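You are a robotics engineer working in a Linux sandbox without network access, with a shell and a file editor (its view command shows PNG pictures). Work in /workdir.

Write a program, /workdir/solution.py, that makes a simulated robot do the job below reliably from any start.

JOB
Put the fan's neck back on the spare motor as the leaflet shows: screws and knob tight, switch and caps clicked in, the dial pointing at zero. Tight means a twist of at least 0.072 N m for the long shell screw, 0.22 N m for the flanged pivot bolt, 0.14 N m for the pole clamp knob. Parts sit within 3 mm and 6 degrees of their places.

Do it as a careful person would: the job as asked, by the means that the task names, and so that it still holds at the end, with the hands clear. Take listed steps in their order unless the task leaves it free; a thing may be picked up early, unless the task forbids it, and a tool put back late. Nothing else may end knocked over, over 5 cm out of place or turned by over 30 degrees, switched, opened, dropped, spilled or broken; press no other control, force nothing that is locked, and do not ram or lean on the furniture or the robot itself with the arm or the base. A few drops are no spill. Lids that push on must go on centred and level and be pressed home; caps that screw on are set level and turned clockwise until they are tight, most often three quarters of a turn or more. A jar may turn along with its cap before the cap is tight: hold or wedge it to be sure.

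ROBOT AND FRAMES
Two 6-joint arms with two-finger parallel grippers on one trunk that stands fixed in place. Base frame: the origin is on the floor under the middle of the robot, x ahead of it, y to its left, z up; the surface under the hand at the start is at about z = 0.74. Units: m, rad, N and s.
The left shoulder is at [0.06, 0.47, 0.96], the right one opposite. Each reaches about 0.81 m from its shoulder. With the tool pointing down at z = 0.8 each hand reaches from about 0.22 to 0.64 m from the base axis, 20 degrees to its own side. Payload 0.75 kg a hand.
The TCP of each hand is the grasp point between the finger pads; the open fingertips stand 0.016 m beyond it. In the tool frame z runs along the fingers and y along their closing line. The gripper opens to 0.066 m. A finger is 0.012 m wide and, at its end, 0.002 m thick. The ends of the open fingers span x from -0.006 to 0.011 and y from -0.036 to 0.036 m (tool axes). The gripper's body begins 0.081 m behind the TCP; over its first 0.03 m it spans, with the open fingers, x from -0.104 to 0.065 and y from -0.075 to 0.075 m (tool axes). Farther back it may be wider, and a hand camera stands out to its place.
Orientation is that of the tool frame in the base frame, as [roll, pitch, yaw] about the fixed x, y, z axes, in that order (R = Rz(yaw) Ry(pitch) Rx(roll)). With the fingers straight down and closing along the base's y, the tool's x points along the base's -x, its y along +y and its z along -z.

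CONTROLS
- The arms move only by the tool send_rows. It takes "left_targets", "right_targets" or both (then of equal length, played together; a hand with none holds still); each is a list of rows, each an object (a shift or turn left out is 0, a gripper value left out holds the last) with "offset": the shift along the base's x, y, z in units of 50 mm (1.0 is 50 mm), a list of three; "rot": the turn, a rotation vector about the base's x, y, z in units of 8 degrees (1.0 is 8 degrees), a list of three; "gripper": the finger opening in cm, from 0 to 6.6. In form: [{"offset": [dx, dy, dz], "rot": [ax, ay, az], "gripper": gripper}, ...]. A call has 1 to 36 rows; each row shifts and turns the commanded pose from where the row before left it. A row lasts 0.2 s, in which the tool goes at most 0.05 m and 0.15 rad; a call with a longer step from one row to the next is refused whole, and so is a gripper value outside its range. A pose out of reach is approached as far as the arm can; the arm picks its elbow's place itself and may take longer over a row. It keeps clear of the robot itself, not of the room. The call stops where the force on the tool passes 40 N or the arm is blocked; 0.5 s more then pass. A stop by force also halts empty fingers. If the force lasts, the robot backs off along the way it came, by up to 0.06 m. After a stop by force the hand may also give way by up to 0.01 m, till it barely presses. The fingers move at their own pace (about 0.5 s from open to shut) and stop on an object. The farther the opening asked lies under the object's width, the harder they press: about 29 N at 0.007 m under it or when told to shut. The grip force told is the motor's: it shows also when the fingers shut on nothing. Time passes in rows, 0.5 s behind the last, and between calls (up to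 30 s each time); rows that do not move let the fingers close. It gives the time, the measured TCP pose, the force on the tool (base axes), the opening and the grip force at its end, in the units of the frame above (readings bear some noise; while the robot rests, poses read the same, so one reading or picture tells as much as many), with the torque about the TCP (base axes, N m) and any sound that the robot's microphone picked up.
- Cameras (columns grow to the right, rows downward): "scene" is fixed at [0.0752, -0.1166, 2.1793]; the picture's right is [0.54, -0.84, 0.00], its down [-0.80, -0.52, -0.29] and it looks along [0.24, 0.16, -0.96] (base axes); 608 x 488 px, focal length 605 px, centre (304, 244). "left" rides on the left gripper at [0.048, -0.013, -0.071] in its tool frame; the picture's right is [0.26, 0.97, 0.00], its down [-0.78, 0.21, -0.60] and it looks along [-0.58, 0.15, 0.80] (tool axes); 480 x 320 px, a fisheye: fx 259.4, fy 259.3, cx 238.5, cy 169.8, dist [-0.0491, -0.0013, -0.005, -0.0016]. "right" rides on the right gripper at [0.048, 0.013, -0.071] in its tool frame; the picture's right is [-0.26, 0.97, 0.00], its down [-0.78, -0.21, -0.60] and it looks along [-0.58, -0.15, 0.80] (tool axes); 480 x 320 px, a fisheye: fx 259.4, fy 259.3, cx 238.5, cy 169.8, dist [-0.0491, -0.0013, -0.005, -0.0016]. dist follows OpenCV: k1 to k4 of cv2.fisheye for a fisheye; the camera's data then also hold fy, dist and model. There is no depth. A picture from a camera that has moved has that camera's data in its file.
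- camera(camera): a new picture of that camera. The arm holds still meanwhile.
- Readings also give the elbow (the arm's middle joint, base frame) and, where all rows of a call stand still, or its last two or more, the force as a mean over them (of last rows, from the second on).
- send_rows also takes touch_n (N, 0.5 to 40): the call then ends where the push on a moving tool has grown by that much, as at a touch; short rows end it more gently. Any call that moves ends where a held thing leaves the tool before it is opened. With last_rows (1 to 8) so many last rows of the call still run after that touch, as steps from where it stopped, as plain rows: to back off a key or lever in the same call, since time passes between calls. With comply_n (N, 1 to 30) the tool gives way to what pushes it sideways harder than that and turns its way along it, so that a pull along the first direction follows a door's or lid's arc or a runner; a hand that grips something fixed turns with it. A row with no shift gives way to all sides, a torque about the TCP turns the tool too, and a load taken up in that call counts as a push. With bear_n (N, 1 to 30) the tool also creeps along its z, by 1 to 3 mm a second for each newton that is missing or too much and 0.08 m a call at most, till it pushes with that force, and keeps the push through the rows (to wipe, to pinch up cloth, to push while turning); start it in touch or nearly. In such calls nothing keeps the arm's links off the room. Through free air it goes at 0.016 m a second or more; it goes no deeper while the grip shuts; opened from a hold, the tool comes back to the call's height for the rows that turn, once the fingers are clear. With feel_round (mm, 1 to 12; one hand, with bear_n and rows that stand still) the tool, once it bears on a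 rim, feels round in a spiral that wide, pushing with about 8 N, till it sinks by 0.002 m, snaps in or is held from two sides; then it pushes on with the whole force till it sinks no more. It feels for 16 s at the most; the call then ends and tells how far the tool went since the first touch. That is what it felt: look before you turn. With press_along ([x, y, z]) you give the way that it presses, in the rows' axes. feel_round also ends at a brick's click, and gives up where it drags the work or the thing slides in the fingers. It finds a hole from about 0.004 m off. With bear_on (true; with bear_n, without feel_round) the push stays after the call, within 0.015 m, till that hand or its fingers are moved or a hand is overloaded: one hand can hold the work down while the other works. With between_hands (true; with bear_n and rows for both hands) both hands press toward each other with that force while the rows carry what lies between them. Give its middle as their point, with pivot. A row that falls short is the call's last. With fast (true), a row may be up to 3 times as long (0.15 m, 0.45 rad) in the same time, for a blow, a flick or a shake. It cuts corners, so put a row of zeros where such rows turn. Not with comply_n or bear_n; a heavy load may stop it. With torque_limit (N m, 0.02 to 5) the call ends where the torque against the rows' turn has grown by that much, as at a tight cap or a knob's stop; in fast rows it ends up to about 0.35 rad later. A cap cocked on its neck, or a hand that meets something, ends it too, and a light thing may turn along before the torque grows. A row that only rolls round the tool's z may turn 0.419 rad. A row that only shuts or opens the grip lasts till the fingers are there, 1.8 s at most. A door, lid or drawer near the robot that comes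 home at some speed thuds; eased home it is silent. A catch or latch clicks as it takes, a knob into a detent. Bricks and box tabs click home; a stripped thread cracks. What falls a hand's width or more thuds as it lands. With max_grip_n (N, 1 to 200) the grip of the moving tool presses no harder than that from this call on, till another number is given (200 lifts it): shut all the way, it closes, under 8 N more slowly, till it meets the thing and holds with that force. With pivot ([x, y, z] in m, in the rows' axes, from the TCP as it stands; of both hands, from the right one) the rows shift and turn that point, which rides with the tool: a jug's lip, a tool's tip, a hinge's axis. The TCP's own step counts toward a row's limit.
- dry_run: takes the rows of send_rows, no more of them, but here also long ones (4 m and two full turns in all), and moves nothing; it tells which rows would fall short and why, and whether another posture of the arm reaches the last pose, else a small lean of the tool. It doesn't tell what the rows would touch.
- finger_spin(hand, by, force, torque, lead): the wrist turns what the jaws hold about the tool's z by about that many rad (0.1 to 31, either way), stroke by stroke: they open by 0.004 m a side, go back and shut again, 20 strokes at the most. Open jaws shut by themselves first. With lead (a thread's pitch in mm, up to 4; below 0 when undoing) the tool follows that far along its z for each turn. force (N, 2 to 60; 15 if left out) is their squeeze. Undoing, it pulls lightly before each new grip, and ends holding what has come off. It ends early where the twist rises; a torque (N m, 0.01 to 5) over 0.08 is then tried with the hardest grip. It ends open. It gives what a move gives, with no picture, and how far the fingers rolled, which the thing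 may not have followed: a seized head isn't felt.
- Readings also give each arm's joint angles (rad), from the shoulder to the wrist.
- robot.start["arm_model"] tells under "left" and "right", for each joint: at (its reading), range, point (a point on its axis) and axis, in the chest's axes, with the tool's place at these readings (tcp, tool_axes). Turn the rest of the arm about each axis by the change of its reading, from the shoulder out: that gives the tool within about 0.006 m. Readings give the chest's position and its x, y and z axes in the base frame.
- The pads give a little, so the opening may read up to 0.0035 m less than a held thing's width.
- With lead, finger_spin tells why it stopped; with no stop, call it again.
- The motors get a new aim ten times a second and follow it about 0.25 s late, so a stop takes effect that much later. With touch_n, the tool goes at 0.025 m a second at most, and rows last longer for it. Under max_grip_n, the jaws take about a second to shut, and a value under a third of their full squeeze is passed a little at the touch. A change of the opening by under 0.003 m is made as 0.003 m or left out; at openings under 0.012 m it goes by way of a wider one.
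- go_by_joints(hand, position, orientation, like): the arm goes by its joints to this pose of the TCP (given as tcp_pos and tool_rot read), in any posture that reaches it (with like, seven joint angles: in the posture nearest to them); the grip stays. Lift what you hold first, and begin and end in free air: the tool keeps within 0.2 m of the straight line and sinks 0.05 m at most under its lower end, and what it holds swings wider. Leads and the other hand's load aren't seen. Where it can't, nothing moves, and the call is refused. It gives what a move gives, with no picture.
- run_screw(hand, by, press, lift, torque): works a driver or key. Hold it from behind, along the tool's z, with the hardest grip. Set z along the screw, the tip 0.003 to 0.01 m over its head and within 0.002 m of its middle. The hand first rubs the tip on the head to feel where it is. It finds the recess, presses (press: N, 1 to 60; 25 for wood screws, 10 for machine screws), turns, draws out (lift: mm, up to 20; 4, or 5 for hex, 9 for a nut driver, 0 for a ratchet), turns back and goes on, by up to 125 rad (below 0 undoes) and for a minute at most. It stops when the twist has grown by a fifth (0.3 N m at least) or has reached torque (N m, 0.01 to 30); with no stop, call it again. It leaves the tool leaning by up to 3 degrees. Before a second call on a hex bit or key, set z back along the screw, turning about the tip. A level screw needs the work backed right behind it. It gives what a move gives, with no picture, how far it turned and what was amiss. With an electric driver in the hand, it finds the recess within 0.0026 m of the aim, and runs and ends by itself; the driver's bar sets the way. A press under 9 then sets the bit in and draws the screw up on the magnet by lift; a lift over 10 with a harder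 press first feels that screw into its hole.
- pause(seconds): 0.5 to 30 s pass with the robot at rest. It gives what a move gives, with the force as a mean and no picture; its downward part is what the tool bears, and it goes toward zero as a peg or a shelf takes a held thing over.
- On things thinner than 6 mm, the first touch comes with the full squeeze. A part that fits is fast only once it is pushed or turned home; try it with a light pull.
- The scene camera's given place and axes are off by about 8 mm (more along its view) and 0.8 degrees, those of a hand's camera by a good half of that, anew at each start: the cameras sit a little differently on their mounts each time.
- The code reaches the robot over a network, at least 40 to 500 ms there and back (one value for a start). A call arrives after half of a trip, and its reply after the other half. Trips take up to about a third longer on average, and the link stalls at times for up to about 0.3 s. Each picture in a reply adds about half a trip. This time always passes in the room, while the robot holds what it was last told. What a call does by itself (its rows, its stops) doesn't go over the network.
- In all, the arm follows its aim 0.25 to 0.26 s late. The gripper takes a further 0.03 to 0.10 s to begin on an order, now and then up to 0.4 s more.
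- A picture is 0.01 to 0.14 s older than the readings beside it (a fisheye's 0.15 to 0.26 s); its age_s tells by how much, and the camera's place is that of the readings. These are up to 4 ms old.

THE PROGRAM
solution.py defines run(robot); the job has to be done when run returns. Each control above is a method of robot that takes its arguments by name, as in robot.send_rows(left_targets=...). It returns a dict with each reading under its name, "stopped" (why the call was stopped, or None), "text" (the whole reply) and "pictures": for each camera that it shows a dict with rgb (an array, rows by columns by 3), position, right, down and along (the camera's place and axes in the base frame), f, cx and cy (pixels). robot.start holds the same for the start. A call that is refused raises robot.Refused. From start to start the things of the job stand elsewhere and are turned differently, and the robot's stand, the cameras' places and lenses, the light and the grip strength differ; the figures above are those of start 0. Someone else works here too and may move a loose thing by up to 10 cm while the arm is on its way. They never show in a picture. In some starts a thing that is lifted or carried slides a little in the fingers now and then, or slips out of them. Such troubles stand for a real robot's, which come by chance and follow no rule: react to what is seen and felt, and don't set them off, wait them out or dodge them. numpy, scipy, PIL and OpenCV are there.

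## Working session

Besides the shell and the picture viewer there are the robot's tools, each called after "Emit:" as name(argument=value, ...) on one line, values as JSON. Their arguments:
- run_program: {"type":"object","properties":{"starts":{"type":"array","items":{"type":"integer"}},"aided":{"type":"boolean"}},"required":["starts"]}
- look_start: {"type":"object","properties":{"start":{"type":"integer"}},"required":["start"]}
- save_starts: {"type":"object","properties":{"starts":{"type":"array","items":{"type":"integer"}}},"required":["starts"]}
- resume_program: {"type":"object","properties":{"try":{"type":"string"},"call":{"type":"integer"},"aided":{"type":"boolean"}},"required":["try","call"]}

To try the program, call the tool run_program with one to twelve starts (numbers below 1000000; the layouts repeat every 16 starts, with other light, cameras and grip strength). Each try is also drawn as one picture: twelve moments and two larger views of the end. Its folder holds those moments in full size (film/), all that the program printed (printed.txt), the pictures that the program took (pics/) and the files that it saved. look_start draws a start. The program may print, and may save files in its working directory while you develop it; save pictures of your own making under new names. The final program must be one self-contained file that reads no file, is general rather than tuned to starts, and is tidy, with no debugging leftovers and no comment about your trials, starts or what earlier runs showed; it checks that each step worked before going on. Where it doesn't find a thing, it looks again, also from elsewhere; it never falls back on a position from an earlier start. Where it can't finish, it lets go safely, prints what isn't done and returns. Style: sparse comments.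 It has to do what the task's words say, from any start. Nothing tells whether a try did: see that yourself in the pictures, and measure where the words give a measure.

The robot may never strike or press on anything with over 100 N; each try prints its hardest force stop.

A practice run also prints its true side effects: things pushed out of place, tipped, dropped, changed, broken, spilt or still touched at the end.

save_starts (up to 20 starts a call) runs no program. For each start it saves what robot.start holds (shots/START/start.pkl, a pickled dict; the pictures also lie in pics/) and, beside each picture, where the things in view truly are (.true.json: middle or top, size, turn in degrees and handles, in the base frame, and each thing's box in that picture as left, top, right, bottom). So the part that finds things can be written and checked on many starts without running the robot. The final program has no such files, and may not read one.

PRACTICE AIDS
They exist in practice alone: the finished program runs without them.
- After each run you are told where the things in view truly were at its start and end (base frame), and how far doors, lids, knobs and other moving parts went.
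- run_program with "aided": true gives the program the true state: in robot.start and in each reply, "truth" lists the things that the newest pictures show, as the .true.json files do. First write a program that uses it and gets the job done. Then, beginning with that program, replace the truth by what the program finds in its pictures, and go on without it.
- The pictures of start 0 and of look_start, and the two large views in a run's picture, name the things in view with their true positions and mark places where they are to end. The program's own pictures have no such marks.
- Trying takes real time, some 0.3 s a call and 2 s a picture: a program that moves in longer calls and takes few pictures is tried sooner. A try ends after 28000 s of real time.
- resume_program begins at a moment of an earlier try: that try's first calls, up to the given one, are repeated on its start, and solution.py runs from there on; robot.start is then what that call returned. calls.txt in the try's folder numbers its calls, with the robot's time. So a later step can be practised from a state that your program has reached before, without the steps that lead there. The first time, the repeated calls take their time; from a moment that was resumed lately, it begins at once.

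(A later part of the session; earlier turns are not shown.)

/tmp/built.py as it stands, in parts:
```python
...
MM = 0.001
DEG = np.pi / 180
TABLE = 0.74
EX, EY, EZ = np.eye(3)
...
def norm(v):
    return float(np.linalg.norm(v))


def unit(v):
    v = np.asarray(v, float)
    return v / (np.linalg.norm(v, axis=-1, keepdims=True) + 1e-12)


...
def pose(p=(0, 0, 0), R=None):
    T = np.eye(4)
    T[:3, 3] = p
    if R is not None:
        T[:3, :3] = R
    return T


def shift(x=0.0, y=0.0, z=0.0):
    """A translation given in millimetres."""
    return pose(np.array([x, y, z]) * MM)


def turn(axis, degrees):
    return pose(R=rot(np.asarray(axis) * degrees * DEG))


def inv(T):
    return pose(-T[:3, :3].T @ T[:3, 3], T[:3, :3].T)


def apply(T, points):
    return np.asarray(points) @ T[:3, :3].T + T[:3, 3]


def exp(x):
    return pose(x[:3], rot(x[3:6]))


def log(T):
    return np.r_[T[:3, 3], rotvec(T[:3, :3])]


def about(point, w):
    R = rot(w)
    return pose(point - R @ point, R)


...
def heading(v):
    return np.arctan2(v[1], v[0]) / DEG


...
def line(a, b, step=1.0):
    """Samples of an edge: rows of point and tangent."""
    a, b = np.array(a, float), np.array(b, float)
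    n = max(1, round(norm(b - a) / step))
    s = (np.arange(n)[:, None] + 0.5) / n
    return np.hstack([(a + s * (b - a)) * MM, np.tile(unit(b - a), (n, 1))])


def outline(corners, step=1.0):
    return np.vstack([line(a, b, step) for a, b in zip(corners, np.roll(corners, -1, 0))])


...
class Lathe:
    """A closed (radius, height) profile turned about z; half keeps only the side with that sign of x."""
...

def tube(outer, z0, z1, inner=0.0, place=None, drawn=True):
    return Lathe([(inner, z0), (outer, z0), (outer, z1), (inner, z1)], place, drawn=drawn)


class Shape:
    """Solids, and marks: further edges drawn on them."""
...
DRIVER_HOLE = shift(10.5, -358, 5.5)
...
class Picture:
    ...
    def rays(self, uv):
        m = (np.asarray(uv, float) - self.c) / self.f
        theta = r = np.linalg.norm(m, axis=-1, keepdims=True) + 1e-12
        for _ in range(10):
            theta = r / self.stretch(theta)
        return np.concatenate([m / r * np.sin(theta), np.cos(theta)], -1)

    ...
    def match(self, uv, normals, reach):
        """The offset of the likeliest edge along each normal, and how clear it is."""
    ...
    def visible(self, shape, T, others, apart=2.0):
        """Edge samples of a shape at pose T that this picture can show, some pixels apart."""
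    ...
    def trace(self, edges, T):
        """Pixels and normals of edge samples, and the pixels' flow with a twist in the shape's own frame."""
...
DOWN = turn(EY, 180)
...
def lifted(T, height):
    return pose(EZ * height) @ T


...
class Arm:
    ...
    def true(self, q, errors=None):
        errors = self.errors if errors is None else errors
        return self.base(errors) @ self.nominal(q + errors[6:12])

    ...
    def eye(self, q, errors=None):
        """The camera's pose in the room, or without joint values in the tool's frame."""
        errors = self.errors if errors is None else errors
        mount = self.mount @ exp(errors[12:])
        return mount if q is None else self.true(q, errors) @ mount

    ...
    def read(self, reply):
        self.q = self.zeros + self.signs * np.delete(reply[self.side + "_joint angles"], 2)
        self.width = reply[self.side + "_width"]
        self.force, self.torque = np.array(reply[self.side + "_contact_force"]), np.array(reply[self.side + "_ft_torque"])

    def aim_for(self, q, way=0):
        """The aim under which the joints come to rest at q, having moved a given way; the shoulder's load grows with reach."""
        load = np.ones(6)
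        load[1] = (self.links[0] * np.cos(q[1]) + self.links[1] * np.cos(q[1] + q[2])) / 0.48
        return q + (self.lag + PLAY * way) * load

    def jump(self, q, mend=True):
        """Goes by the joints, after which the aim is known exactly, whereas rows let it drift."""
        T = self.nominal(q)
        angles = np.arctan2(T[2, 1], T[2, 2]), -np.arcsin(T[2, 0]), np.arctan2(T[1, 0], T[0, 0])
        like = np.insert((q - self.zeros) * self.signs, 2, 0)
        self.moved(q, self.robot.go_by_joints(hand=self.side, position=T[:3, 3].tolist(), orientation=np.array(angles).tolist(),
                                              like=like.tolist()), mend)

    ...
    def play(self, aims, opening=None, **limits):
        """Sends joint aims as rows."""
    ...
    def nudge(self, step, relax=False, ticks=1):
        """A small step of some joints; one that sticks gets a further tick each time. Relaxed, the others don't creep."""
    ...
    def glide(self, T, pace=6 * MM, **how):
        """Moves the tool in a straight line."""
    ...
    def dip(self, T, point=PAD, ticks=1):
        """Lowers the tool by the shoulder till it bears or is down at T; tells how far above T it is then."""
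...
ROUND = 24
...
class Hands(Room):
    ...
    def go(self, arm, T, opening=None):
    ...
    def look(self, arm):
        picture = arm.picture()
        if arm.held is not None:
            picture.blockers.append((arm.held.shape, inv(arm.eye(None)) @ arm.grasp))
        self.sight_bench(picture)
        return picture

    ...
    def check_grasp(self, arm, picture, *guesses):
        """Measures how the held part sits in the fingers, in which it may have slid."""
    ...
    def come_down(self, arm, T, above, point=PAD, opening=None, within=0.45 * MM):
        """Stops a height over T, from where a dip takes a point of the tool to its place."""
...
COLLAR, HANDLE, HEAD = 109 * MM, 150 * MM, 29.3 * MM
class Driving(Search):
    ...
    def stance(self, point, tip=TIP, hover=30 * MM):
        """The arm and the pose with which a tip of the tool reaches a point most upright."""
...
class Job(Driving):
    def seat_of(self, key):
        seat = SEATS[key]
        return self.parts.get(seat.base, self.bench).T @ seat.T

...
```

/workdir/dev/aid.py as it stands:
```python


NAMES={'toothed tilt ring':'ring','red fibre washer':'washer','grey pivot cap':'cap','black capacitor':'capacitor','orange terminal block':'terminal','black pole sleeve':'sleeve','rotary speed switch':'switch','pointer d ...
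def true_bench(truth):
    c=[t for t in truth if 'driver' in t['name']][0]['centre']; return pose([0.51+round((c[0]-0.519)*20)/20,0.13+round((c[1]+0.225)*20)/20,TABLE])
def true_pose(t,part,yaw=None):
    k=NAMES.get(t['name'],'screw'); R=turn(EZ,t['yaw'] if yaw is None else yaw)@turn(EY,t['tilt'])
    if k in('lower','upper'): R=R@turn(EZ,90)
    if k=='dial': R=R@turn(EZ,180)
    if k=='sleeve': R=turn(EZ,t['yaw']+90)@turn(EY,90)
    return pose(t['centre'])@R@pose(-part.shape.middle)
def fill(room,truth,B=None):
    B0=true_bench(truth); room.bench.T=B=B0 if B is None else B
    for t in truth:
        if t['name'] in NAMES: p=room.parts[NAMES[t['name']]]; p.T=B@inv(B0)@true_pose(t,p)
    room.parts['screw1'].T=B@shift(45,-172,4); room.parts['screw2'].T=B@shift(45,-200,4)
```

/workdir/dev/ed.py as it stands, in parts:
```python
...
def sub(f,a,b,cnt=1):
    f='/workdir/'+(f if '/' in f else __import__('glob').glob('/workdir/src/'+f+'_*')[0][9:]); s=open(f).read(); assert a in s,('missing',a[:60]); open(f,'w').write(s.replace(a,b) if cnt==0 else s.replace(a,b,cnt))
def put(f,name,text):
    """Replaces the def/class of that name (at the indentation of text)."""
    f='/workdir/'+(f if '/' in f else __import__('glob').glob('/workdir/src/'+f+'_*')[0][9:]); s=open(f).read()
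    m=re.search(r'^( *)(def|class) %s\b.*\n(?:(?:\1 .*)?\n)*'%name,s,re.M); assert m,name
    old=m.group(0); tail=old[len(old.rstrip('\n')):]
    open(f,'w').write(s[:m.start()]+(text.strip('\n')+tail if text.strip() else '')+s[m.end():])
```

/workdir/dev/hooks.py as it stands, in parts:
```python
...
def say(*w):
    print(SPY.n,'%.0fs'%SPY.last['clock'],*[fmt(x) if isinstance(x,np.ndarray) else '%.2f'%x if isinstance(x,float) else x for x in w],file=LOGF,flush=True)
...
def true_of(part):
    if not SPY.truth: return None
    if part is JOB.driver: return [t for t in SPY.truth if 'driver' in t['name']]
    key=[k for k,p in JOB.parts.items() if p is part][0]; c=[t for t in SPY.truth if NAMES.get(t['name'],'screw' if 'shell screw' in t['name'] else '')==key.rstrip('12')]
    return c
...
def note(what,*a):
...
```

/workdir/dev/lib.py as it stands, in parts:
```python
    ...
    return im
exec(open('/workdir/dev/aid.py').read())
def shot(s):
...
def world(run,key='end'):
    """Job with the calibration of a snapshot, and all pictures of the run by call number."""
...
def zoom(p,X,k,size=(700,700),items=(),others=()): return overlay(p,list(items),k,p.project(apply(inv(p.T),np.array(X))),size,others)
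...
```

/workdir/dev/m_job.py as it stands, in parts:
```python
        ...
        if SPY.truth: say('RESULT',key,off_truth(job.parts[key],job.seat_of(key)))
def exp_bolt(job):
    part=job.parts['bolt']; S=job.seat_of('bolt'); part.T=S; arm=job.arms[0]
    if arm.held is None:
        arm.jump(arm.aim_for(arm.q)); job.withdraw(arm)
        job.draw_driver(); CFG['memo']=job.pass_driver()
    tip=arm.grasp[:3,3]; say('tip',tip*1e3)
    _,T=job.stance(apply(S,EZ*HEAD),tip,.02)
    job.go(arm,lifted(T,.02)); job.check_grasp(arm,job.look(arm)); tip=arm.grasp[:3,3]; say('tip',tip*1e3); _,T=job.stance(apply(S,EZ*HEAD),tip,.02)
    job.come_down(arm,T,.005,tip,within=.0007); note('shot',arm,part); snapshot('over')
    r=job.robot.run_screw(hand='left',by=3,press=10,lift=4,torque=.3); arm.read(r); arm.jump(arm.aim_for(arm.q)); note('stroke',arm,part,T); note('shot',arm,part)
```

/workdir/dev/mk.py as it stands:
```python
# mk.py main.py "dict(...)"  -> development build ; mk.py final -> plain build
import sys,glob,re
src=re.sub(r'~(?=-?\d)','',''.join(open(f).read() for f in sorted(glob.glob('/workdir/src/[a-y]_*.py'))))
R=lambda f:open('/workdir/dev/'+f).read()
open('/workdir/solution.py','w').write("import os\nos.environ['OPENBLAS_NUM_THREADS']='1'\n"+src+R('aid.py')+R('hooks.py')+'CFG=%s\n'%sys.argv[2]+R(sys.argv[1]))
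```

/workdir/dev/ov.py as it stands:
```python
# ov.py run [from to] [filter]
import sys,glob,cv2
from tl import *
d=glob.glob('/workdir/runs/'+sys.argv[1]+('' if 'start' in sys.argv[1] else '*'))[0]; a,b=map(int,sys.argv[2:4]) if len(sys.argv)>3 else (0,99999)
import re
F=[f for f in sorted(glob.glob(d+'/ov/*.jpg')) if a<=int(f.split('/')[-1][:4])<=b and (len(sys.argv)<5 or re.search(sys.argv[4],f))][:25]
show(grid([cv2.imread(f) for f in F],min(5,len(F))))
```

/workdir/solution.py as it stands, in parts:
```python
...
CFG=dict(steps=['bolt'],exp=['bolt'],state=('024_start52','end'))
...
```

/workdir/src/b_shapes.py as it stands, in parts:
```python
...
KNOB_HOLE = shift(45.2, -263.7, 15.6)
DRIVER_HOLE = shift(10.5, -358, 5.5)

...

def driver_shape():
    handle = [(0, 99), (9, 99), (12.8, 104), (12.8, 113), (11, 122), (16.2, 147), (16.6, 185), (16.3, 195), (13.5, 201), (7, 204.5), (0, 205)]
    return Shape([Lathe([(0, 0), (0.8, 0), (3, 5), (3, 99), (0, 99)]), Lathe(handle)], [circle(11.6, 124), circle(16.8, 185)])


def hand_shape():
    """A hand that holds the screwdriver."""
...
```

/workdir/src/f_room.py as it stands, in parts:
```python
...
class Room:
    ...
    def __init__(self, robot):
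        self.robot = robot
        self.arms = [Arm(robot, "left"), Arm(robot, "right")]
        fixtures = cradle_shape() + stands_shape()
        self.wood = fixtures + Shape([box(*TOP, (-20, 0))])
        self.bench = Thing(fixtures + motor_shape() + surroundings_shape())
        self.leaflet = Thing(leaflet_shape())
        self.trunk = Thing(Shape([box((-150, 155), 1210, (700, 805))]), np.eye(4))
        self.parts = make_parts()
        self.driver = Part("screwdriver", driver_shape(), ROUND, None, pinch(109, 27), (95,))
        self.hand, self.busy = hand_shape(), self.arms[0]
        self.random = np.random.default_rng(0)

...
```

View /workdir/v/a.png

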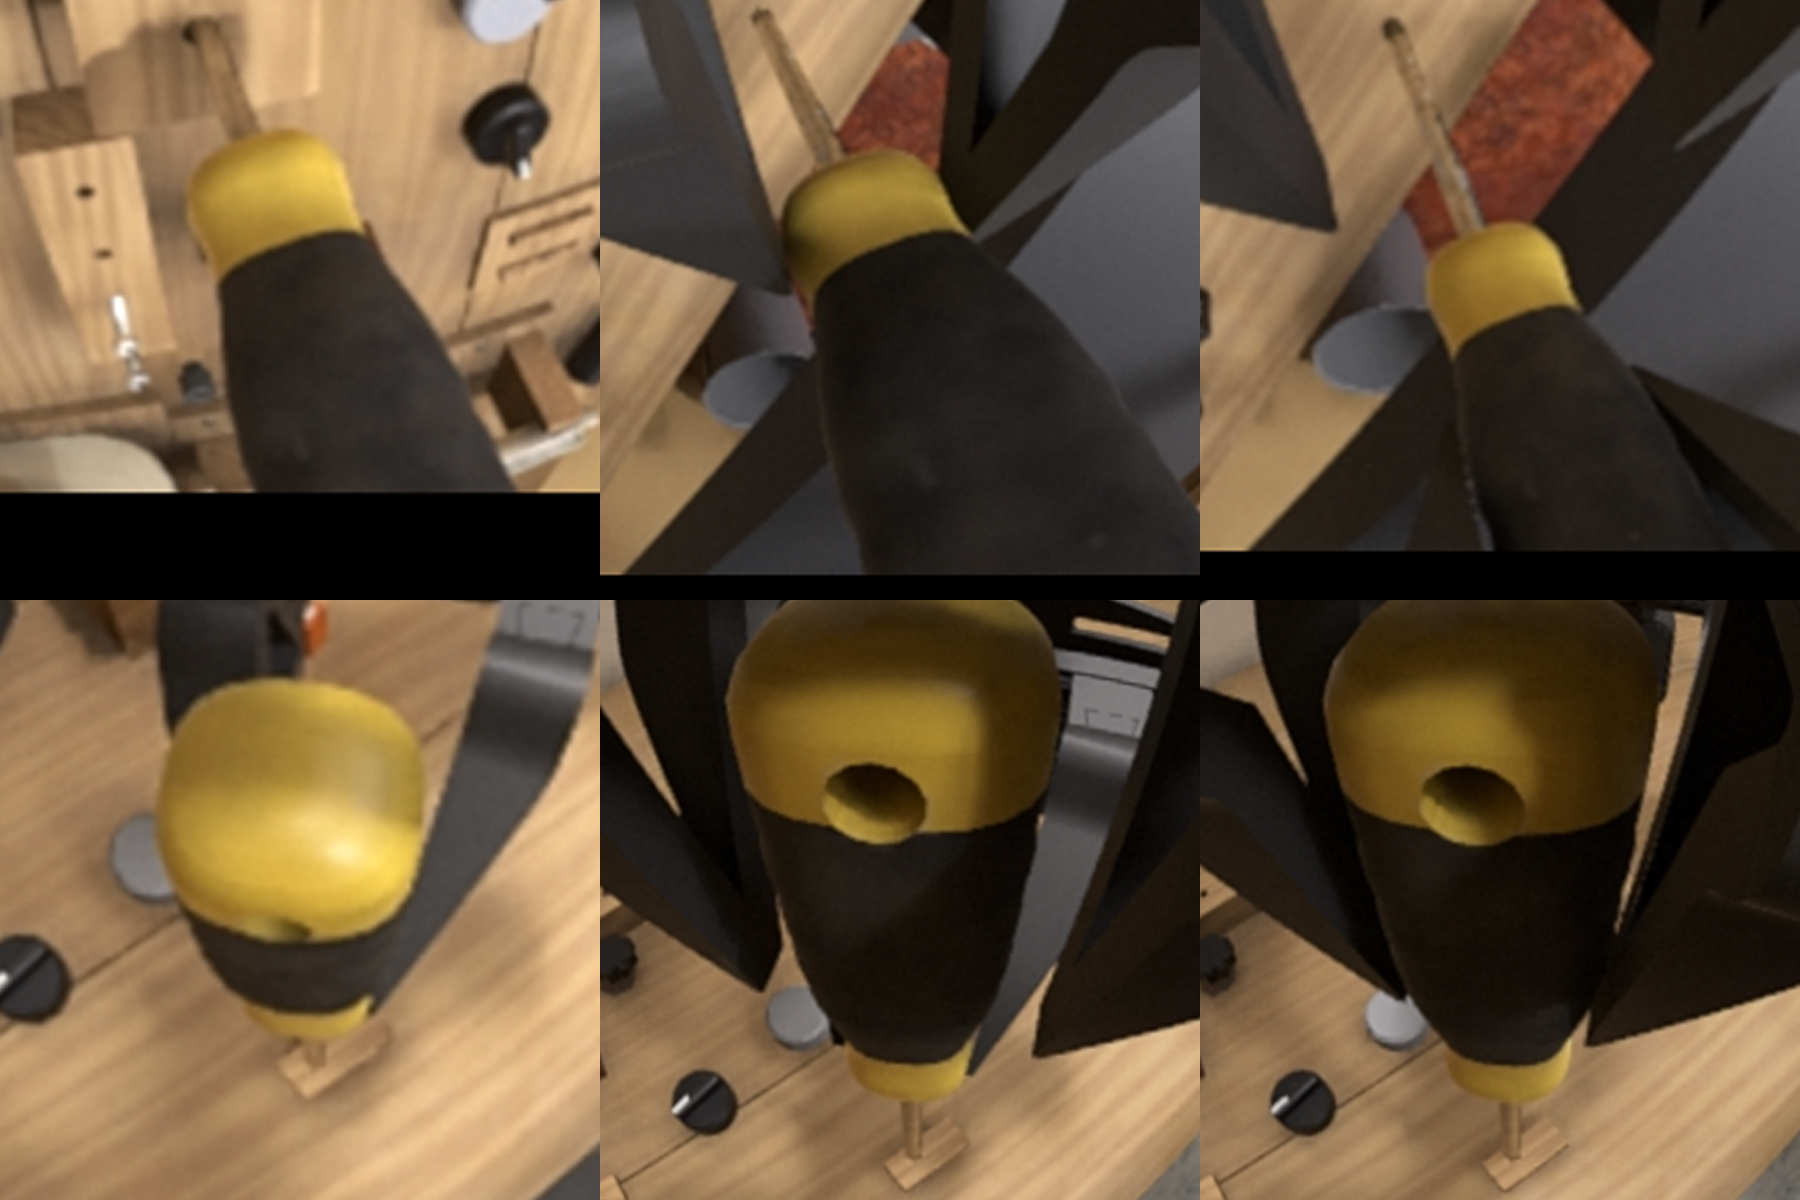

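```bash
cd /workdir/dev; export OMP_NUM_THREADS=1 OPENBLAS_NUM_THREADS=1; cat ed.py; python - <<'E'
from ed import *
sub('a','''def tube(outer''','''class Squarish(Lathe):
    """A lathe with rounded squares for sections, and lines drawn round it at some heights."""

    def __init__(self, profile, power, lines):
        super().__init__(profile)
        a = np.linspace(0, 2 * np.pi, 97)
        section = np.stack([np.cos(a), np.sin(a), 0 * a], 1)
        section /= np.linalg.norm(section, power, axis=1, keepdims=True)
        r, _, z = np.vstack([line([a[0], 0, a[1]], [b[0], 0, b[1]]) for a, b in zip(profile, profile[1:])])[:, :3].T
        self.power, self.skin = power, r[:, None, None] * section + z[:, None, None] * EZ
        self.normals = unit(np.cross(*np.gradient(ndimage.gaussian_filter1d(self.skin, 1, 0), axis=(0, 1))))
        self.lines = [outline((np.interp(h * MM, z, r) * section[1:] / MM + h * EZ)) for h in lines]

    def inner_distance(self, x, y, z):
        return super().inner_distance((np.abs(x) ** self.power + np.abs(y) ** self.power) ** (1 / self.power), 0, z)

    def edges(self, eye):
        found = list(self.lines)
        grid = np.dstack([self.skin, self.normals, (self.normals * (self.skin - eye)).sum(-1)])
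        for a, b in ((grid[:-1], grid[1:]), (grid[:, :-1], grid[:, 1:])):
            for sign in (1, -1):
                rim = (sign * a[..., 6] < 0) & (sign * b[..., 6] > 0)
                at = a[rim] + (b - a)[rim] * a[rim][:, 6:] / (a - b)[rim][:, 6:]
                found.append(np.hstack([at[:, :3], unit(np.cross(at[:, 3:6], at[:, :3] - eye))]))
        return np.vstack(found)


def tube(outer''')
E
cat > p14.py <<'E'
from lib import *
from scipy.optimize import least_squares
from scipy.interpolate import PchipInterpolator
job,P=world('029_start52','over'); L,R=job.arms
Z=np.array([99,100,102,105,110,116,122,130,140,150,165,185,194,199,202,204.])
r0=np.array([6,9,11,12,12.2,11.3,10.6,11.8,14.2,15.3,15.6,15.5,15,13,9.5,3.])
def shape(x):
    r,p,m1,m2,dz,rs=x[:16],*x[16:21]
    z=Z+np.interp(Z,[99,122,150],[dz,dz,0])
    prof=[(0,z[0]),*zip(r,z),(0,z[-1])]
    return Shape([Lathe([(0,0),(0.8,0),(rs,4),(rs,99),(0,99)]),Squarish(prof,p,(m1,m2))])
x=np.r_[r0,3,122,185,0,2.6]; x0=x.copy()
Tm=L.true(P[398].q)@L.grasp; Tm=Tm@turn(EZ,heading(Tm[:3,:3].T@L.true(P[398].q)[:3,1]))
G=inv(L.true(P[398].q))@Tm; G=shift(-2,0,0)@about(np.zeros(3),-EY*1.3*DEG)@G
Tb=job.bench.T@DRIVER_HOLE
T={372:Tb,375:Tb,**{n:L.true(P[398].q)@G for n in(385,388,393,397)},**{n:L.true(P[n].q)@G for n in(398,403,406)}}
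T[382]=P[382].T@inv(P[385].T)@T[385]; T0=dict(T); N=sorted(T)
others=[(job.bench.shape,job.bench.T)]
def resid(x,Tn,p,rays,kind,depth):
    r,pw,m1,m2,dz,rs=x[:16],*x[16:21]; z=Z+np.interp(Z,[99,122,150],[dz,dz,0])
    C=inv(Tn)@p.T; o=C[:3,3]/MM; d=rays@C[:3,:3].T
    t=depth[:,None]+np.linspace(-14,14,57); X=o+d[:,None]*t[...,None]
    zz=np.r_[z[0]-3,z,z[-1]+3]; rr=np.r_[-20,r,-20]
    rad=np.interp(X[...,2],zz,rr); sl=(np.interp(X[...,2]+.7,zz,rr)-np.interp(X[...,2]-.7,zz,rr))/1.4
    out=((np.linalg.norm(X[...,:2],pw,axis=-1)-rad)/np.hypot(1,sl)).min(1)
    sh=(np.linalg.norm(X[...,:2],axis=-1)-np.interp(X[...,2],[-3,0,4,200],[-9,.8,rs,rs])).min(1); out=np.where(kind==0,sh,out)
    for k,m in((2,m1),(3,m2)):
        i=kind==k
        if not i.any(): continue
        a=np.linspace(0,2*np.pi,400); S=np.stack([np.cos(a),np.sin(a),0*a],1); S/=np.linalg.norm(S,pw,axis=1,keepdims=True); S=S*np.interp(m,z,r)+m*EZ
        U=unit(S-o); j=(d[i]@U.T-1e-5*np.abs(np.linalg.norm(S-o,axis=1)-depth[i,None])).argmax(1); nn=unit(np.cross(U,np.gradient(S,axis=0)))
        out[i]=(d[i]*nn[j]).sum(1)*depth[i]
    return out/depth*260
for it,reach in enumerate((7,5,4,3,2,2)):
    sh=shape(x); D={}
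    for n in N:
        p=P[n]; E=p.visible(sh,T[n],others,3); uv,nm,_=p.trace(E,T[n]); off,cl=p.match(uv,nm,reach); ok=cl>.3
        zz=E[:,2]/MM; kind=np.where(np.hypot(E[:,0],E[:,1])<.0035,0,1); kind[zz>110]=1; kind[np.abs(zz-x[17])<1e-6]=2; kind[np.abs(zz-x[18])<1e-6]=3
        D[n]=(p.rays((uv+off[:,None]*nm)[ok]),kind[ok],np.linalg.norm(apply(inv(p.T)@T[n],E[ok,:3]),axis=1)/MM)
    def poses(v): return {n:T[n]@exp(v[21+6*i:27+6*i]*np.r_[[MM]*3,[DEG]*3]) for i,n in enumerate(N)}
    def f(v):
        Q=poses(v); out=[resid(v[:21],Q[n],P[n],*D[n]) for n in N]; out=[np.sign(o)*np.sqrt(np.log1p(o*o)) for o in out]
        W=np.r_[[1/MM]*3,[1/DEG]*3]; M=shift(z=110); dl=lambda A,B:log(inv(A@M)@B@M)*W
        out+=[dl(Q[a],Q[b])*w for a,b,w in((372,375,4),(385,388,1),(388,393,3),(393,398,1),(397,398,1),(385,397,1))]
        out+=[dl(inv(P[a].T)@Q[a],inv(P[b].T)@Q[b])*20 for a,b in((382,385),(398,403),(403,406))]
        out+=[dl(Q[n],T0[n])*.1 for n in N]+[(v[:21]-x0)*.7,np.diff(v[:16]-x0[:16],2)*2]
        return np.concatenate(out)
    s=least_squares(f,np.r_[x,np.zeros(6*len(N))],diff_step=None,x_scale=1,max_nfev=5); T=poses(s.x); x=s.x[:21]; print(it,s.cost,len(s.fun),x)
sh=shape(x); pickle.dump((x,T),open('/tmp/drv.pkl','wb'))
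for n in N: print(n,log(inv(P[n].arm.true(P[n].q))@T[n])[:3]*1e3,(inv(job.bench.T)@T[n])[:3,3]*1e3,(inv(job.bench.T)@T[n])[:2,2]/DEG,heading((inv(job.bench.T)@T[n])[:3,0]))
ims=[zoom(P[n],apply(T[n],EZ*h),k,(600,600),[(sh,T[n])],others) for n,h,k in((372,.13,3.5),(385,.12,2.5),(397,.10,3),(388,.16,4),(406,.06,7),(398,.16,2.3))]
cv2.imwrite('/workdir/v/a.png',np.vstack([np.hstack(ims[:3]),np.hstack(ims[3:])]))
E
time python p14.py
```

```text
import re
def sub(f,a,b,cnt=1):
    f='/workdir/'+(f if '/' in f else __import__('glob').glob('/workdir/src/'+f+'_*')[0][9:]); s=open(f).read(); assert a in s,('missing',a[:60]); open(f,'w').write(s.replace(a,b) if cnt==0 else s.replace(a,b,cnt))
def put(f,name,text):
    """Replaces the def/class of that name (at the indentation of text)."""
    f='/workdir/'+(f if '/' in f else __import__('glob').glob('/workdir/src/'+f+'_*')[0][9:]); s=open(f).read()
    m=re.search(r'^( *)(def|class) %s\b.*\n(?:(?:\1 .*)?\n)*'%name,s,re.M); assert m,name
    old=m.group(0); tail=old[len(old.rstrip('\n')):]
    open(f,'w').write(s[:m.start()]+(text.strip('\n')+tail if text.strip() else '')+s[m.end():])
0 853.0995245520943 2952 [  6.89   9.29  11.08  12.68  13.1   12.04  11.9   13.34  15.11  15.99  16.17  16.15  16.15  14.44  10.67   3.6    2.65 124.27 188.31   0.35   2.5 ]
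1 690.4310063994064 2901 [  5.04   8.21  10.58  12.47  13.05  12.09  11.91  13.16  15.04  15.9   16.08  16.06  16.12  14.45  10.68   3.75   2.7  125.36 188.41   0.43   2.75]
2 516.2627450244848 2879 [  4.63   8.04  10.63  12.55  13.08  12.04  11.93  13.18  15.06  15.88  16.07  16.06  16.12  14.46  10.67   3.73   2.72 125.66 188.35   0.54   2.89]
3 428.11009764811274 2827 [  4.61   8.01  10.58  12.49  13.06  12.12  11.94  13.15  15.03  15.87  16.06  16.06  16.1   14.49  10.74   3.82   2.73 125.91 188.37   0.6    2.98]
4 334.2720845142854 2794 [  4.56   8.    10.62  12.55  13.1   12.12  11.99  13.18  15.06  15.89  16.07  16.09  16.11  14.43  10.68   3.72   2.71 125.91 188.29   0.57   3.1 ]
5 318.17859325268194 2776 [  4.61   8.03  10.62  12.56  13.1   12.21  11.99  13.18  15.05  15.89  16.07  16.08  16.1   14.4   10.69   3.8    2.71 125.96 188.31   0.55   3.1 ]
372 [-94.79  -0.19 106.83] [  10.33 -356.89    6.17] [-0.37 -0.3 ] 12.073423420881566
375 [-99.23   0.46  51.25] [  10.41 -357.02    6.06] [-0.48 -0.35] 12.082267872436658
382 [-99.18   1.43  52.53] [  11.51 -356.71   93.24] [-1.16 -0.79] 9.650773962901962
385 [-99.19   1.43  52.52] [-209.33 -285.78   68.25] [-0.59 -1.11] 45.11797185565465
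388 [ -1.28   0.88 235.95] [-207.62 -287.33   66.23] [-0.71 -0.72] 45.06671854682542
393 [ -2.55  -0.48 152.59] [-207.89 -287.92   66.67] [-0.71 -0.8 ] 45.07972443026074
397 [-96.94   1.75 107.73] [-207.7  -288.     67.24] [-0.79 -0.84] 44.975766044527646
398 [ -1.68  -0.52 152.59] [-207.98 -287.41   66.67] [-0.68 -0.85] 45.18196404018943
403 [ -1.67  -0.47 152.6 ] [  4.99   1.81 105.83] [-0.05  0.32] 79.66369015299085
406 [ -1.66  -0.46 152.6 ] [ 7.42 -0.92 92.44] [-0.96  0.68] 79.69893512632561
real	0m51.876s
user	0m51.016s
sys	0m0.170s
```

View /workdir/v/a.png

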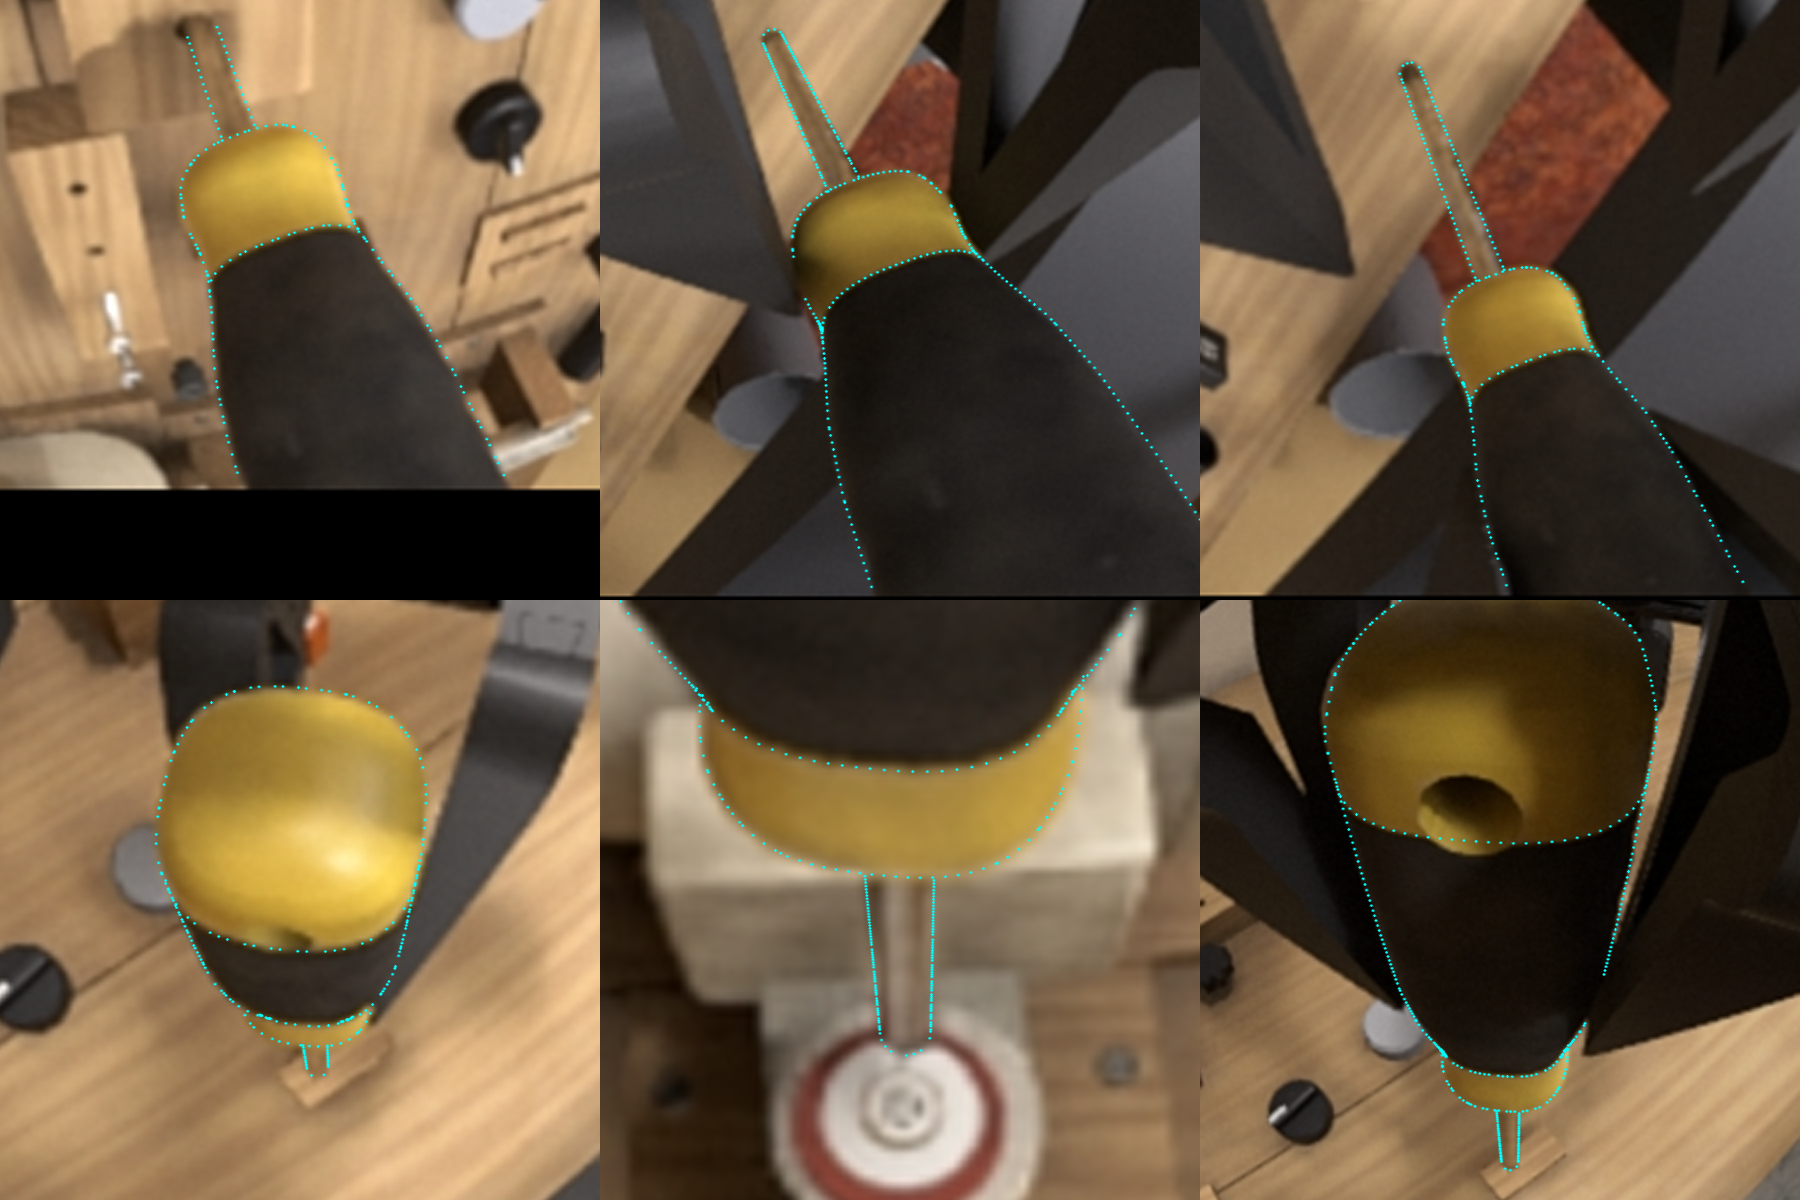

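```bash
cd /workdir/dev; export OMP_NUM_THREADS=1 OPENBLAS_NUM_THREADS=1; python - <<'E'
from ed import *
put('b','driver_shape','''
def driver_shape():
    handle = [(0, 99.5), (4.6, 99.6), (8, 100.5), (10.6, 102.5), (12.6, 105.5), (13.1, 110.5), (12.2, 116.5), (12, 122.5), (13.2, 130.4),
              (15, 140.2), (15.8, 150), (16.1, 165), (16.1, 194), (14.4, 199), (10.7, 202), (3.8, 204), (0, 204.1)]
    return Shape([Lathe([(0, 0), (0.8, 0), (3, 4), (3, 100), (0, 100)]), Squarish(handle, 2.7, (126, 188.3))])
''')
sub('b','DRIVER_HOLE = shift(10.5, -358, 5.5)','DRIVER_HOLE = shift(10.8, -358, 6) @ turn(EZ, 12)')
sub('f','driver_shape(), ROUND,','driver_shape(), 4,')
sub('dev/aid.py','''    c=[t for t in truth if 'driver' in t['name']][0]['centre']; return''','''    s=__import__('os').getcwd().split('_start')
    if len(s)>1:
        x,y={2:(0,.1),7:(0,.1),8:(0,.1),3:(-.05,.15),6:(-.05,.15),9:(-.05,.15),4:(0,.2),10:(0,-.05),11:(0,.15),12:(0,.05),13:(0,-.1),15:(-.05,.05)}.get(int(s[-1].split('_')[0])%16,(0,0)); return pose([.51+x,.13+y,TABLE])
    c=[t for t in truth if 'driver' in t['name']][0]['centre']; return''')
put('dev/m_job.py','exp_bolt','''
def exp_bolt(job):
    part=job.parts['bolt']; S=job.seat_of('bolt'); part.T=S; arm=job.arms[0]
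    arm.jump(arm.aim_for(arm.q)); arm.glide(lifted(arm.tool,.012))
    arm.grasp=shift(0,0,152.5)@DOWN
    for i in range(2): job.check_grasp(arm,job.look(arm)); tip=arm.grasp[:3,3]; say('tip',tip*1e3)
    for lean,torque in CFG['tests']:
        H=apply(S,EZ*HEAD); _,T=job.stance(H,tip,.02); T=about(H,unit(np.cross(H-arm.shoulder,EZ))*lean*DEG)@T
        arm.glide(lifted(arm.tool,.01)); job.go(arm,lifted(T,.02)); job.check_grasp(arm,job.look(arm)); tip=arm.grasp[:3,3]; say('tip',tip*1e3); T=pose(H-apply(T,tip))@T
        job.come_down(arm,T,.003,tip,within=.0005); note('shot',arm,part)
        r=job.robot.run_screw(hand='left',by=3,press=10,lift=4,torque=torque); arm.read(r); say('F',arm.force,'T',arm.torque*100,(apply(arm.tool,tip)-H)*1e3); arm.jump(arm.aim_for(arm.q)); note('shot',arm,part); note('stroke',arm,part,T)
''')
E
python mk.py m_job.py "dict(steps=['bolt'],exp=['bolt'],state=('029_start52','over'),tests=[(0,.2),(7,.3),(13,.45)])"; sed -n 1,4p ../runs/029_start52/calls.txt
```

```text
1 2.0 s go_by_joints
2 4.0 s go_by_joints
3 6.4 s send_rows
4 7.2 s go_by_joints
```

Emit:
resume_program(try="029_start52", call=381, aided=true)

```text
start 52: the program ran to its end; ended at 621 s after 38 calls; force stops 0; side effects: neck driver is still touched; picture: runs/030_start52/film.png
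truly, at the start (base frame, m): toothed tilt ring middle [0.348, -0.101, 0.744], turned -146.0 degrees; lower neck shell middle [0.429, 0.473, 0.757], turned 18.0 degrees; black capacitor middle [0.301, 0.246, 0.755], turned -19.0 degrees; orange terminal block middle [0.466, -0.066, 0.752], turned -158.0 degrees; black pole sleeve middle [0.284, 0.352, 0.756], turned -16.0 degrees; upper neck shell middle [0.46, 0.652, 0.758], turned 91.0 degrees; red fibre washer middle [0.329, -0.028, 0.742], turned -75.0 degrees; rotary speed switch middle [0.482, 0.164, 0.754], turned -4.0 degrees; flanged pivot bolt middle [0.313, 0.07, 0.747], turned -145.0 degrees; grey pivot cap middle [0.411, 0.038, 0.747], turned 62.0 degrees; pointer dial middle [0.399, 0.107, 0.751], turned -79.0 degrees; rubber cord bush middle [0.532, 0.242, 0.749], turned -175.0 degrees; pole clamp knob middle [0.507, 0.113, 0.753], turned -10.0 degrees; yellow cross screwdriver middle [0.519, -0.025, 0.848], turned 83.0 degrees
truly, at the end (base frame, m): toothed tilt ring middle [0.511, 0.33, 0.802], turned -75.0 degrees; lower neck shell middle [0.429, 0.329, 0.803], turned -89.0 degrees; black capacitor middle [0.301, 0.246, 0.755], turned -19.0 degrees; orange terminal block middle [0.466, -0.066, 0.752], turned -158.0 degrees; black pole sleeve middle [0.284, 0.352, 0.756], turned -16.0 degrees; upper neck shell middle [0.46, 0.652, 0.758], turned 91.0 degrees; red fibre washer middle [0.509, 0.331, 0.818], turned -47.0 degrees; rotary speed switch middle [0.482, 0.164, 0.754], turned -4.0 degrees; long shell screw middle [0.555, 0.158, 0.766], turned -90.0 degrees; long shell screw middle [0.555, 0.13, 0.766], turned -90.0 degrees; flanged pivot bolt middle [0.51, 0.33, 0.811], turned 48.0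 degrees; grey pivot cap middle [0.411, 0.038, 0.747], turned 62.0 degrees; pointer dial middle [0.399, 0.107, 0.751], turned -79.0 degrees; rubber cord bush middle [0.532, 0.242, 0.749], turned -175.0 degrees; pole clamp knob middle [0.507, 0.113, 0.753], turned -10.0 degrees; yellow cross screwdriver middle [0.483, 0.344, 0.921], turned -28.0 degrees
```

```bash
cd /workdir; cut -c1-330 runs/030_start52/log.txt; cd dev; python ov.py 030_start52 0 9999 shot
```

```text
406 536s STEP bolt real 61 cpu 1
406 536s STEP turn_bolt real 61 cpu 1
409 538s grasp screwdriver n 445 score 0.49 moved 1.0,-0.4,0.2 -0.3,0.1,2.9 est-true 5.3,-0.7,0.4 tilt 0/87 yaw -17/170.0 0.49 0.54
409 538s tip -1.0,-0.5,152.3
410 538s grasp screwdriver n 442 score 0.51 moved 0.2,-0.0,-0.1 -0.0,-0.1,1.8 est-true 4.5,-0.7,0.3 tilt 0/87 yaw -16/170.0 0.51 0.53
410 538s tip -1.3,-0.4,152.4
414 541s grasp screwdriver n 441 score 0.54 moved 0.0,0.1,-0.0 0.0,0.0,1.2 est-true 5.4,-1.0,0.8 tilt 0/87 yaw -14/167.0 0.54 0.55
414 541s tip -1.3,-0.3,152.5
416 543s settled 0.2,-0.4,4.7 rot -0.2,-0.5,-0.1 F 10.5,-4.2,3.5 w 30.6 z 242.8
418 565s TEXT turned: 0.0 stopped: the bit has slid off the head
418 565s F 1.9,0.5,-10.4 T -7.0,-21.0,9.0 54.3,-39.5,18.7
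420 566s stroke q5 0.58 w 30.0 Fz 0 -12.5,9.3,-10.1 [0.51, 0.33, 0.811] 50.00
424 570s grasp screwdriver n 421 score 0.18 moved -1.1,0.3,-1.4 4.2,6.9,1.4 est-true 19.3,-6.9,-2.2 tilt 2/72 yaw -13/155.0 0.18 0.19
424 570s tip -1.3,-0.3,152.5
428 574s settled -0.5,-0.2,2.1 rot 0.0,-0.2,0.0 F 2.9,-0.5,-0.6 w 29.9 z 238.8
430 587s TEXT turned: 0.0 stopped: the bit has slid off the head
430 587s F 1.7,0.4,-9.8 T -12.0,-23.0,9.0 51.8,-27.5,18.2
432 588s stroke q5 0.34 w 29.9 Fz -3 -8.1,7.3,-11.8 [0.51, 0.33, 0.811] 50.00
436 592s grasp screwdriver n 410 score 0.15 moved -0.7,0.0,-0.7 2.8,3.8,0.1 est-true 17.5,-6.8,0.4 tilt 9/81 yaw -14/150.0 0.15 0.17
436 592s tip -1.3,-0.3,152.5
440 596s settled -0.2,0.4,3.4 rot -0.1,-0.4,-0.0 F -0.3,-0.5,-0.7 w 29.9 z 237.1
442 620s TEXT turned: 0.716 stopped: the bit has left its recess
442 620s F 7.8,0.9,2.8 T 0.0,38.0,-25.0 24.3,-82.4,47.9
444 621s stroke q5 1.90 w 29.6 Fz -3 1.9,0.9,-1.7 [0.51, 0.33, 0.811] 48.00
444 621s RESULT bolt est-true 0.0,0.0,-0.0 tilt 0/0 yaw -2/48.0
444 621s STEP end real 183 cpu 2
```

View /workdir/v/a.png

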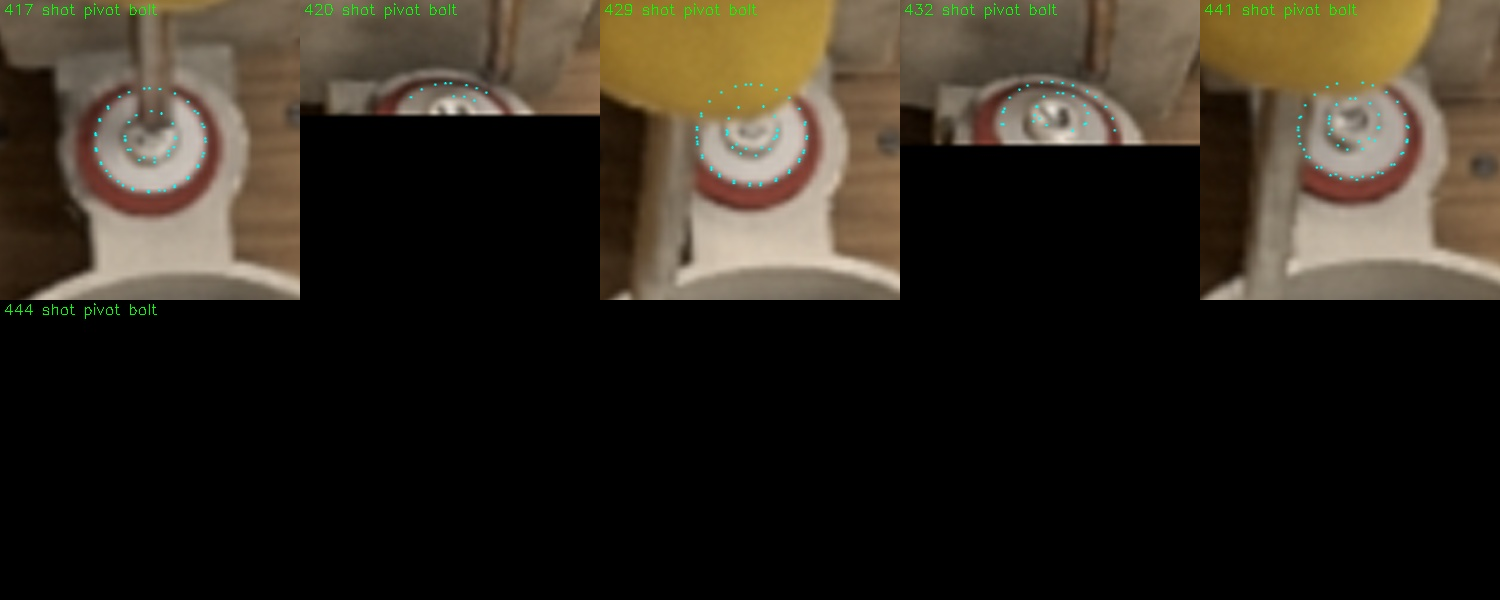

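```bash
cd /workdir/dev; export OMP_NUM_THREADS=1 OPENBLAS_NUM_THREADS=1; python - <<'E'
from ed import *
put('dev/m_job.py','exp_bolt','''
def exp_bolt(job):
    part=job.parts['bolt']; S=job.seat_of('bolt'); part.T=S; arm=job.arms[0]
    arm.jump(arm.aim_for(arm.q)); arm.glide(lifted(arm.tool,.012))
    arm.grasp=shift(-1,0,152.5)@DOWN@turn(EZ,6)
    job.check_grasp(arm,job.look(arm)); tip=arm.grasp[:3,3]
    for lean,torque in CFG['tests']:
        H=apply(S,EZ*HEAD); _,T=job.stance(H,tip,.02); T=about(H,-unit(np.cross(EZ,H-arm.shoulder))*lean*DEG)@T@turn(EZ,-60)
        arm.glide(lifted(arm.tool,.015)); job.go(arm,lifted(T,.02)); job.check_grasp(arm,job.look(arm)); tip=arm.grasp[:3,3]; say('tip',tip*1e3); T=pose(H-apply(T,tip))@T
        job.come_down(arm,T,.003,tip,within=.0005); note('shot',arm,part)
        arm.dip(lifted(T,-.005),tip,2)
        def tell(): say('q5 %.0f lag %.3f Tz %.2f F'%(arm.q[5]/DEG,(arm.aim[5]-arm.q[5])*9.3,arm.torque[2]),arm.force,(apply(arm.tool,tip)-H)*1e3,'w %.1f'%(arm.width*1e3),true_of(part)[0]['yaw'],true_of(job.driver)[0]['yaw'])
        tell(); note('shot',arm,part)
        for i in range(40):
            arm.play([arm.aim+np.eye(6)[5]*a for a in(.04,.08)]); tell()
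            if (arm.aim[5]-arm.q[5])*9.3>torque+.07: break
            if i%4==3: arm.dip(lifted(T,-.005),tip,2)
        note('shot',arm,part); tell(); arm.nudge(np.zeros(6),relax=True); tell()
''')
E
python mk.py m_job.py "dict(steps=['bolt'],exp=['bolt'],state=('029_start52','over'),tests=[(0,.2),(7,.3),(13,.45)])"
```

```text
(no output)
```

Emit:
resume_program(try="029_start52", call=381, aided=true)

```text
start 52: the program ran to its end; ended at 603 s after 78 calls; force stops 0; side effects: neck driver is still touched; picture: runs/031_start52/film.png
truly, at the start (base frame, m): toothed tilt ring middle [0.348, -0.101, 0.744], turned -146.0 degrees; lower neck shell middle [0.429, 0.473, 0.757], turned 18.0 degrees; black capacitor middle [0.301, 0.246, 0.755], turned -19.0 degrees; orange terminal block middle [0.466, -0.066, 0.752], turned -158.0 degrees; black pole sleeve middle [0.284, 0.352, 0.756], turned -16.0 degrees; upper neck shell middle [0.46, 0.652, 0.758], turned 91.0 degrees; red fibre washer middle [0.329, -0.028, 0.742], turned -75.0 degrees; rotary speed switch middle [0.482, 0.164, 0.754], turned -4.0 degrees; flanged pivot bolt middle [0.313, 0.07, 0.747], turned -145.0 degrees; grey pivot cap middle [0.411, 0.038, 0.747], turned 62.0 degrees; pointer dial middle [0.399, 0.107, 0.751], turned -79.0 degrees; rubber cord bush middle [0.532, 0.242, 0.749], turned -175.0 degrees; pole clamp knob middle [0.507, 0.113, 0.753], turned -10.0 degrees; yellow cross screwdriver middle [0.519, -0.025, 0.848], turned 83.0 degrees
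truly, at the end (base frame, m): lower neck shell middle [0.429, 0.329, 0.803], turned -89.0 degrees; black capacitor middle [0.301, 0.246, 0.755], turned -19.0 degrees; orange terminal block middle [0.466, -0.066, 0.752], turned -158.0 degrees; black pole sleeve middle [0.284, 0.352, 0.756], turned -16.0 degrees; upper neck shell middle [0.46, 0.652, 0.758], turned 91.0 degrees; red fibre washer middle [0.509, 0.331, 0.818], turned -48.0 degrees; rotary speed switch middle [0.482, 0.164, 0.754], turned -4.0 degrees; long shell screw middle [0.555, 0.158, 0.766], turned -90.0 degrees; long shell screw middle [0.555, 0.13, 0.766], turned -90.0 degrees; flanged pivot bolt middle [0.51, 0.33, 0.811], turned 17.0 degrees; grey pivot cap middle [0.411, 0.038, 0.747], turned 62.0 degrees; pointer dial middle [0.399, 0.107, 0.751], turned -79.0 degrees; rubber cord bush middle [0.532, 0.242, 0.749], turned -175.0 degrees; pole clamp knob middle [0.507, 0.113, 0.753], turned -10.0 degrees; yellow cross screwdriver middle [0.482, 0.336, 0.921], turned -23.0 degrees; black guard pin middle [0.392, -0.61, 0.876], turned -90.0 degrees
```

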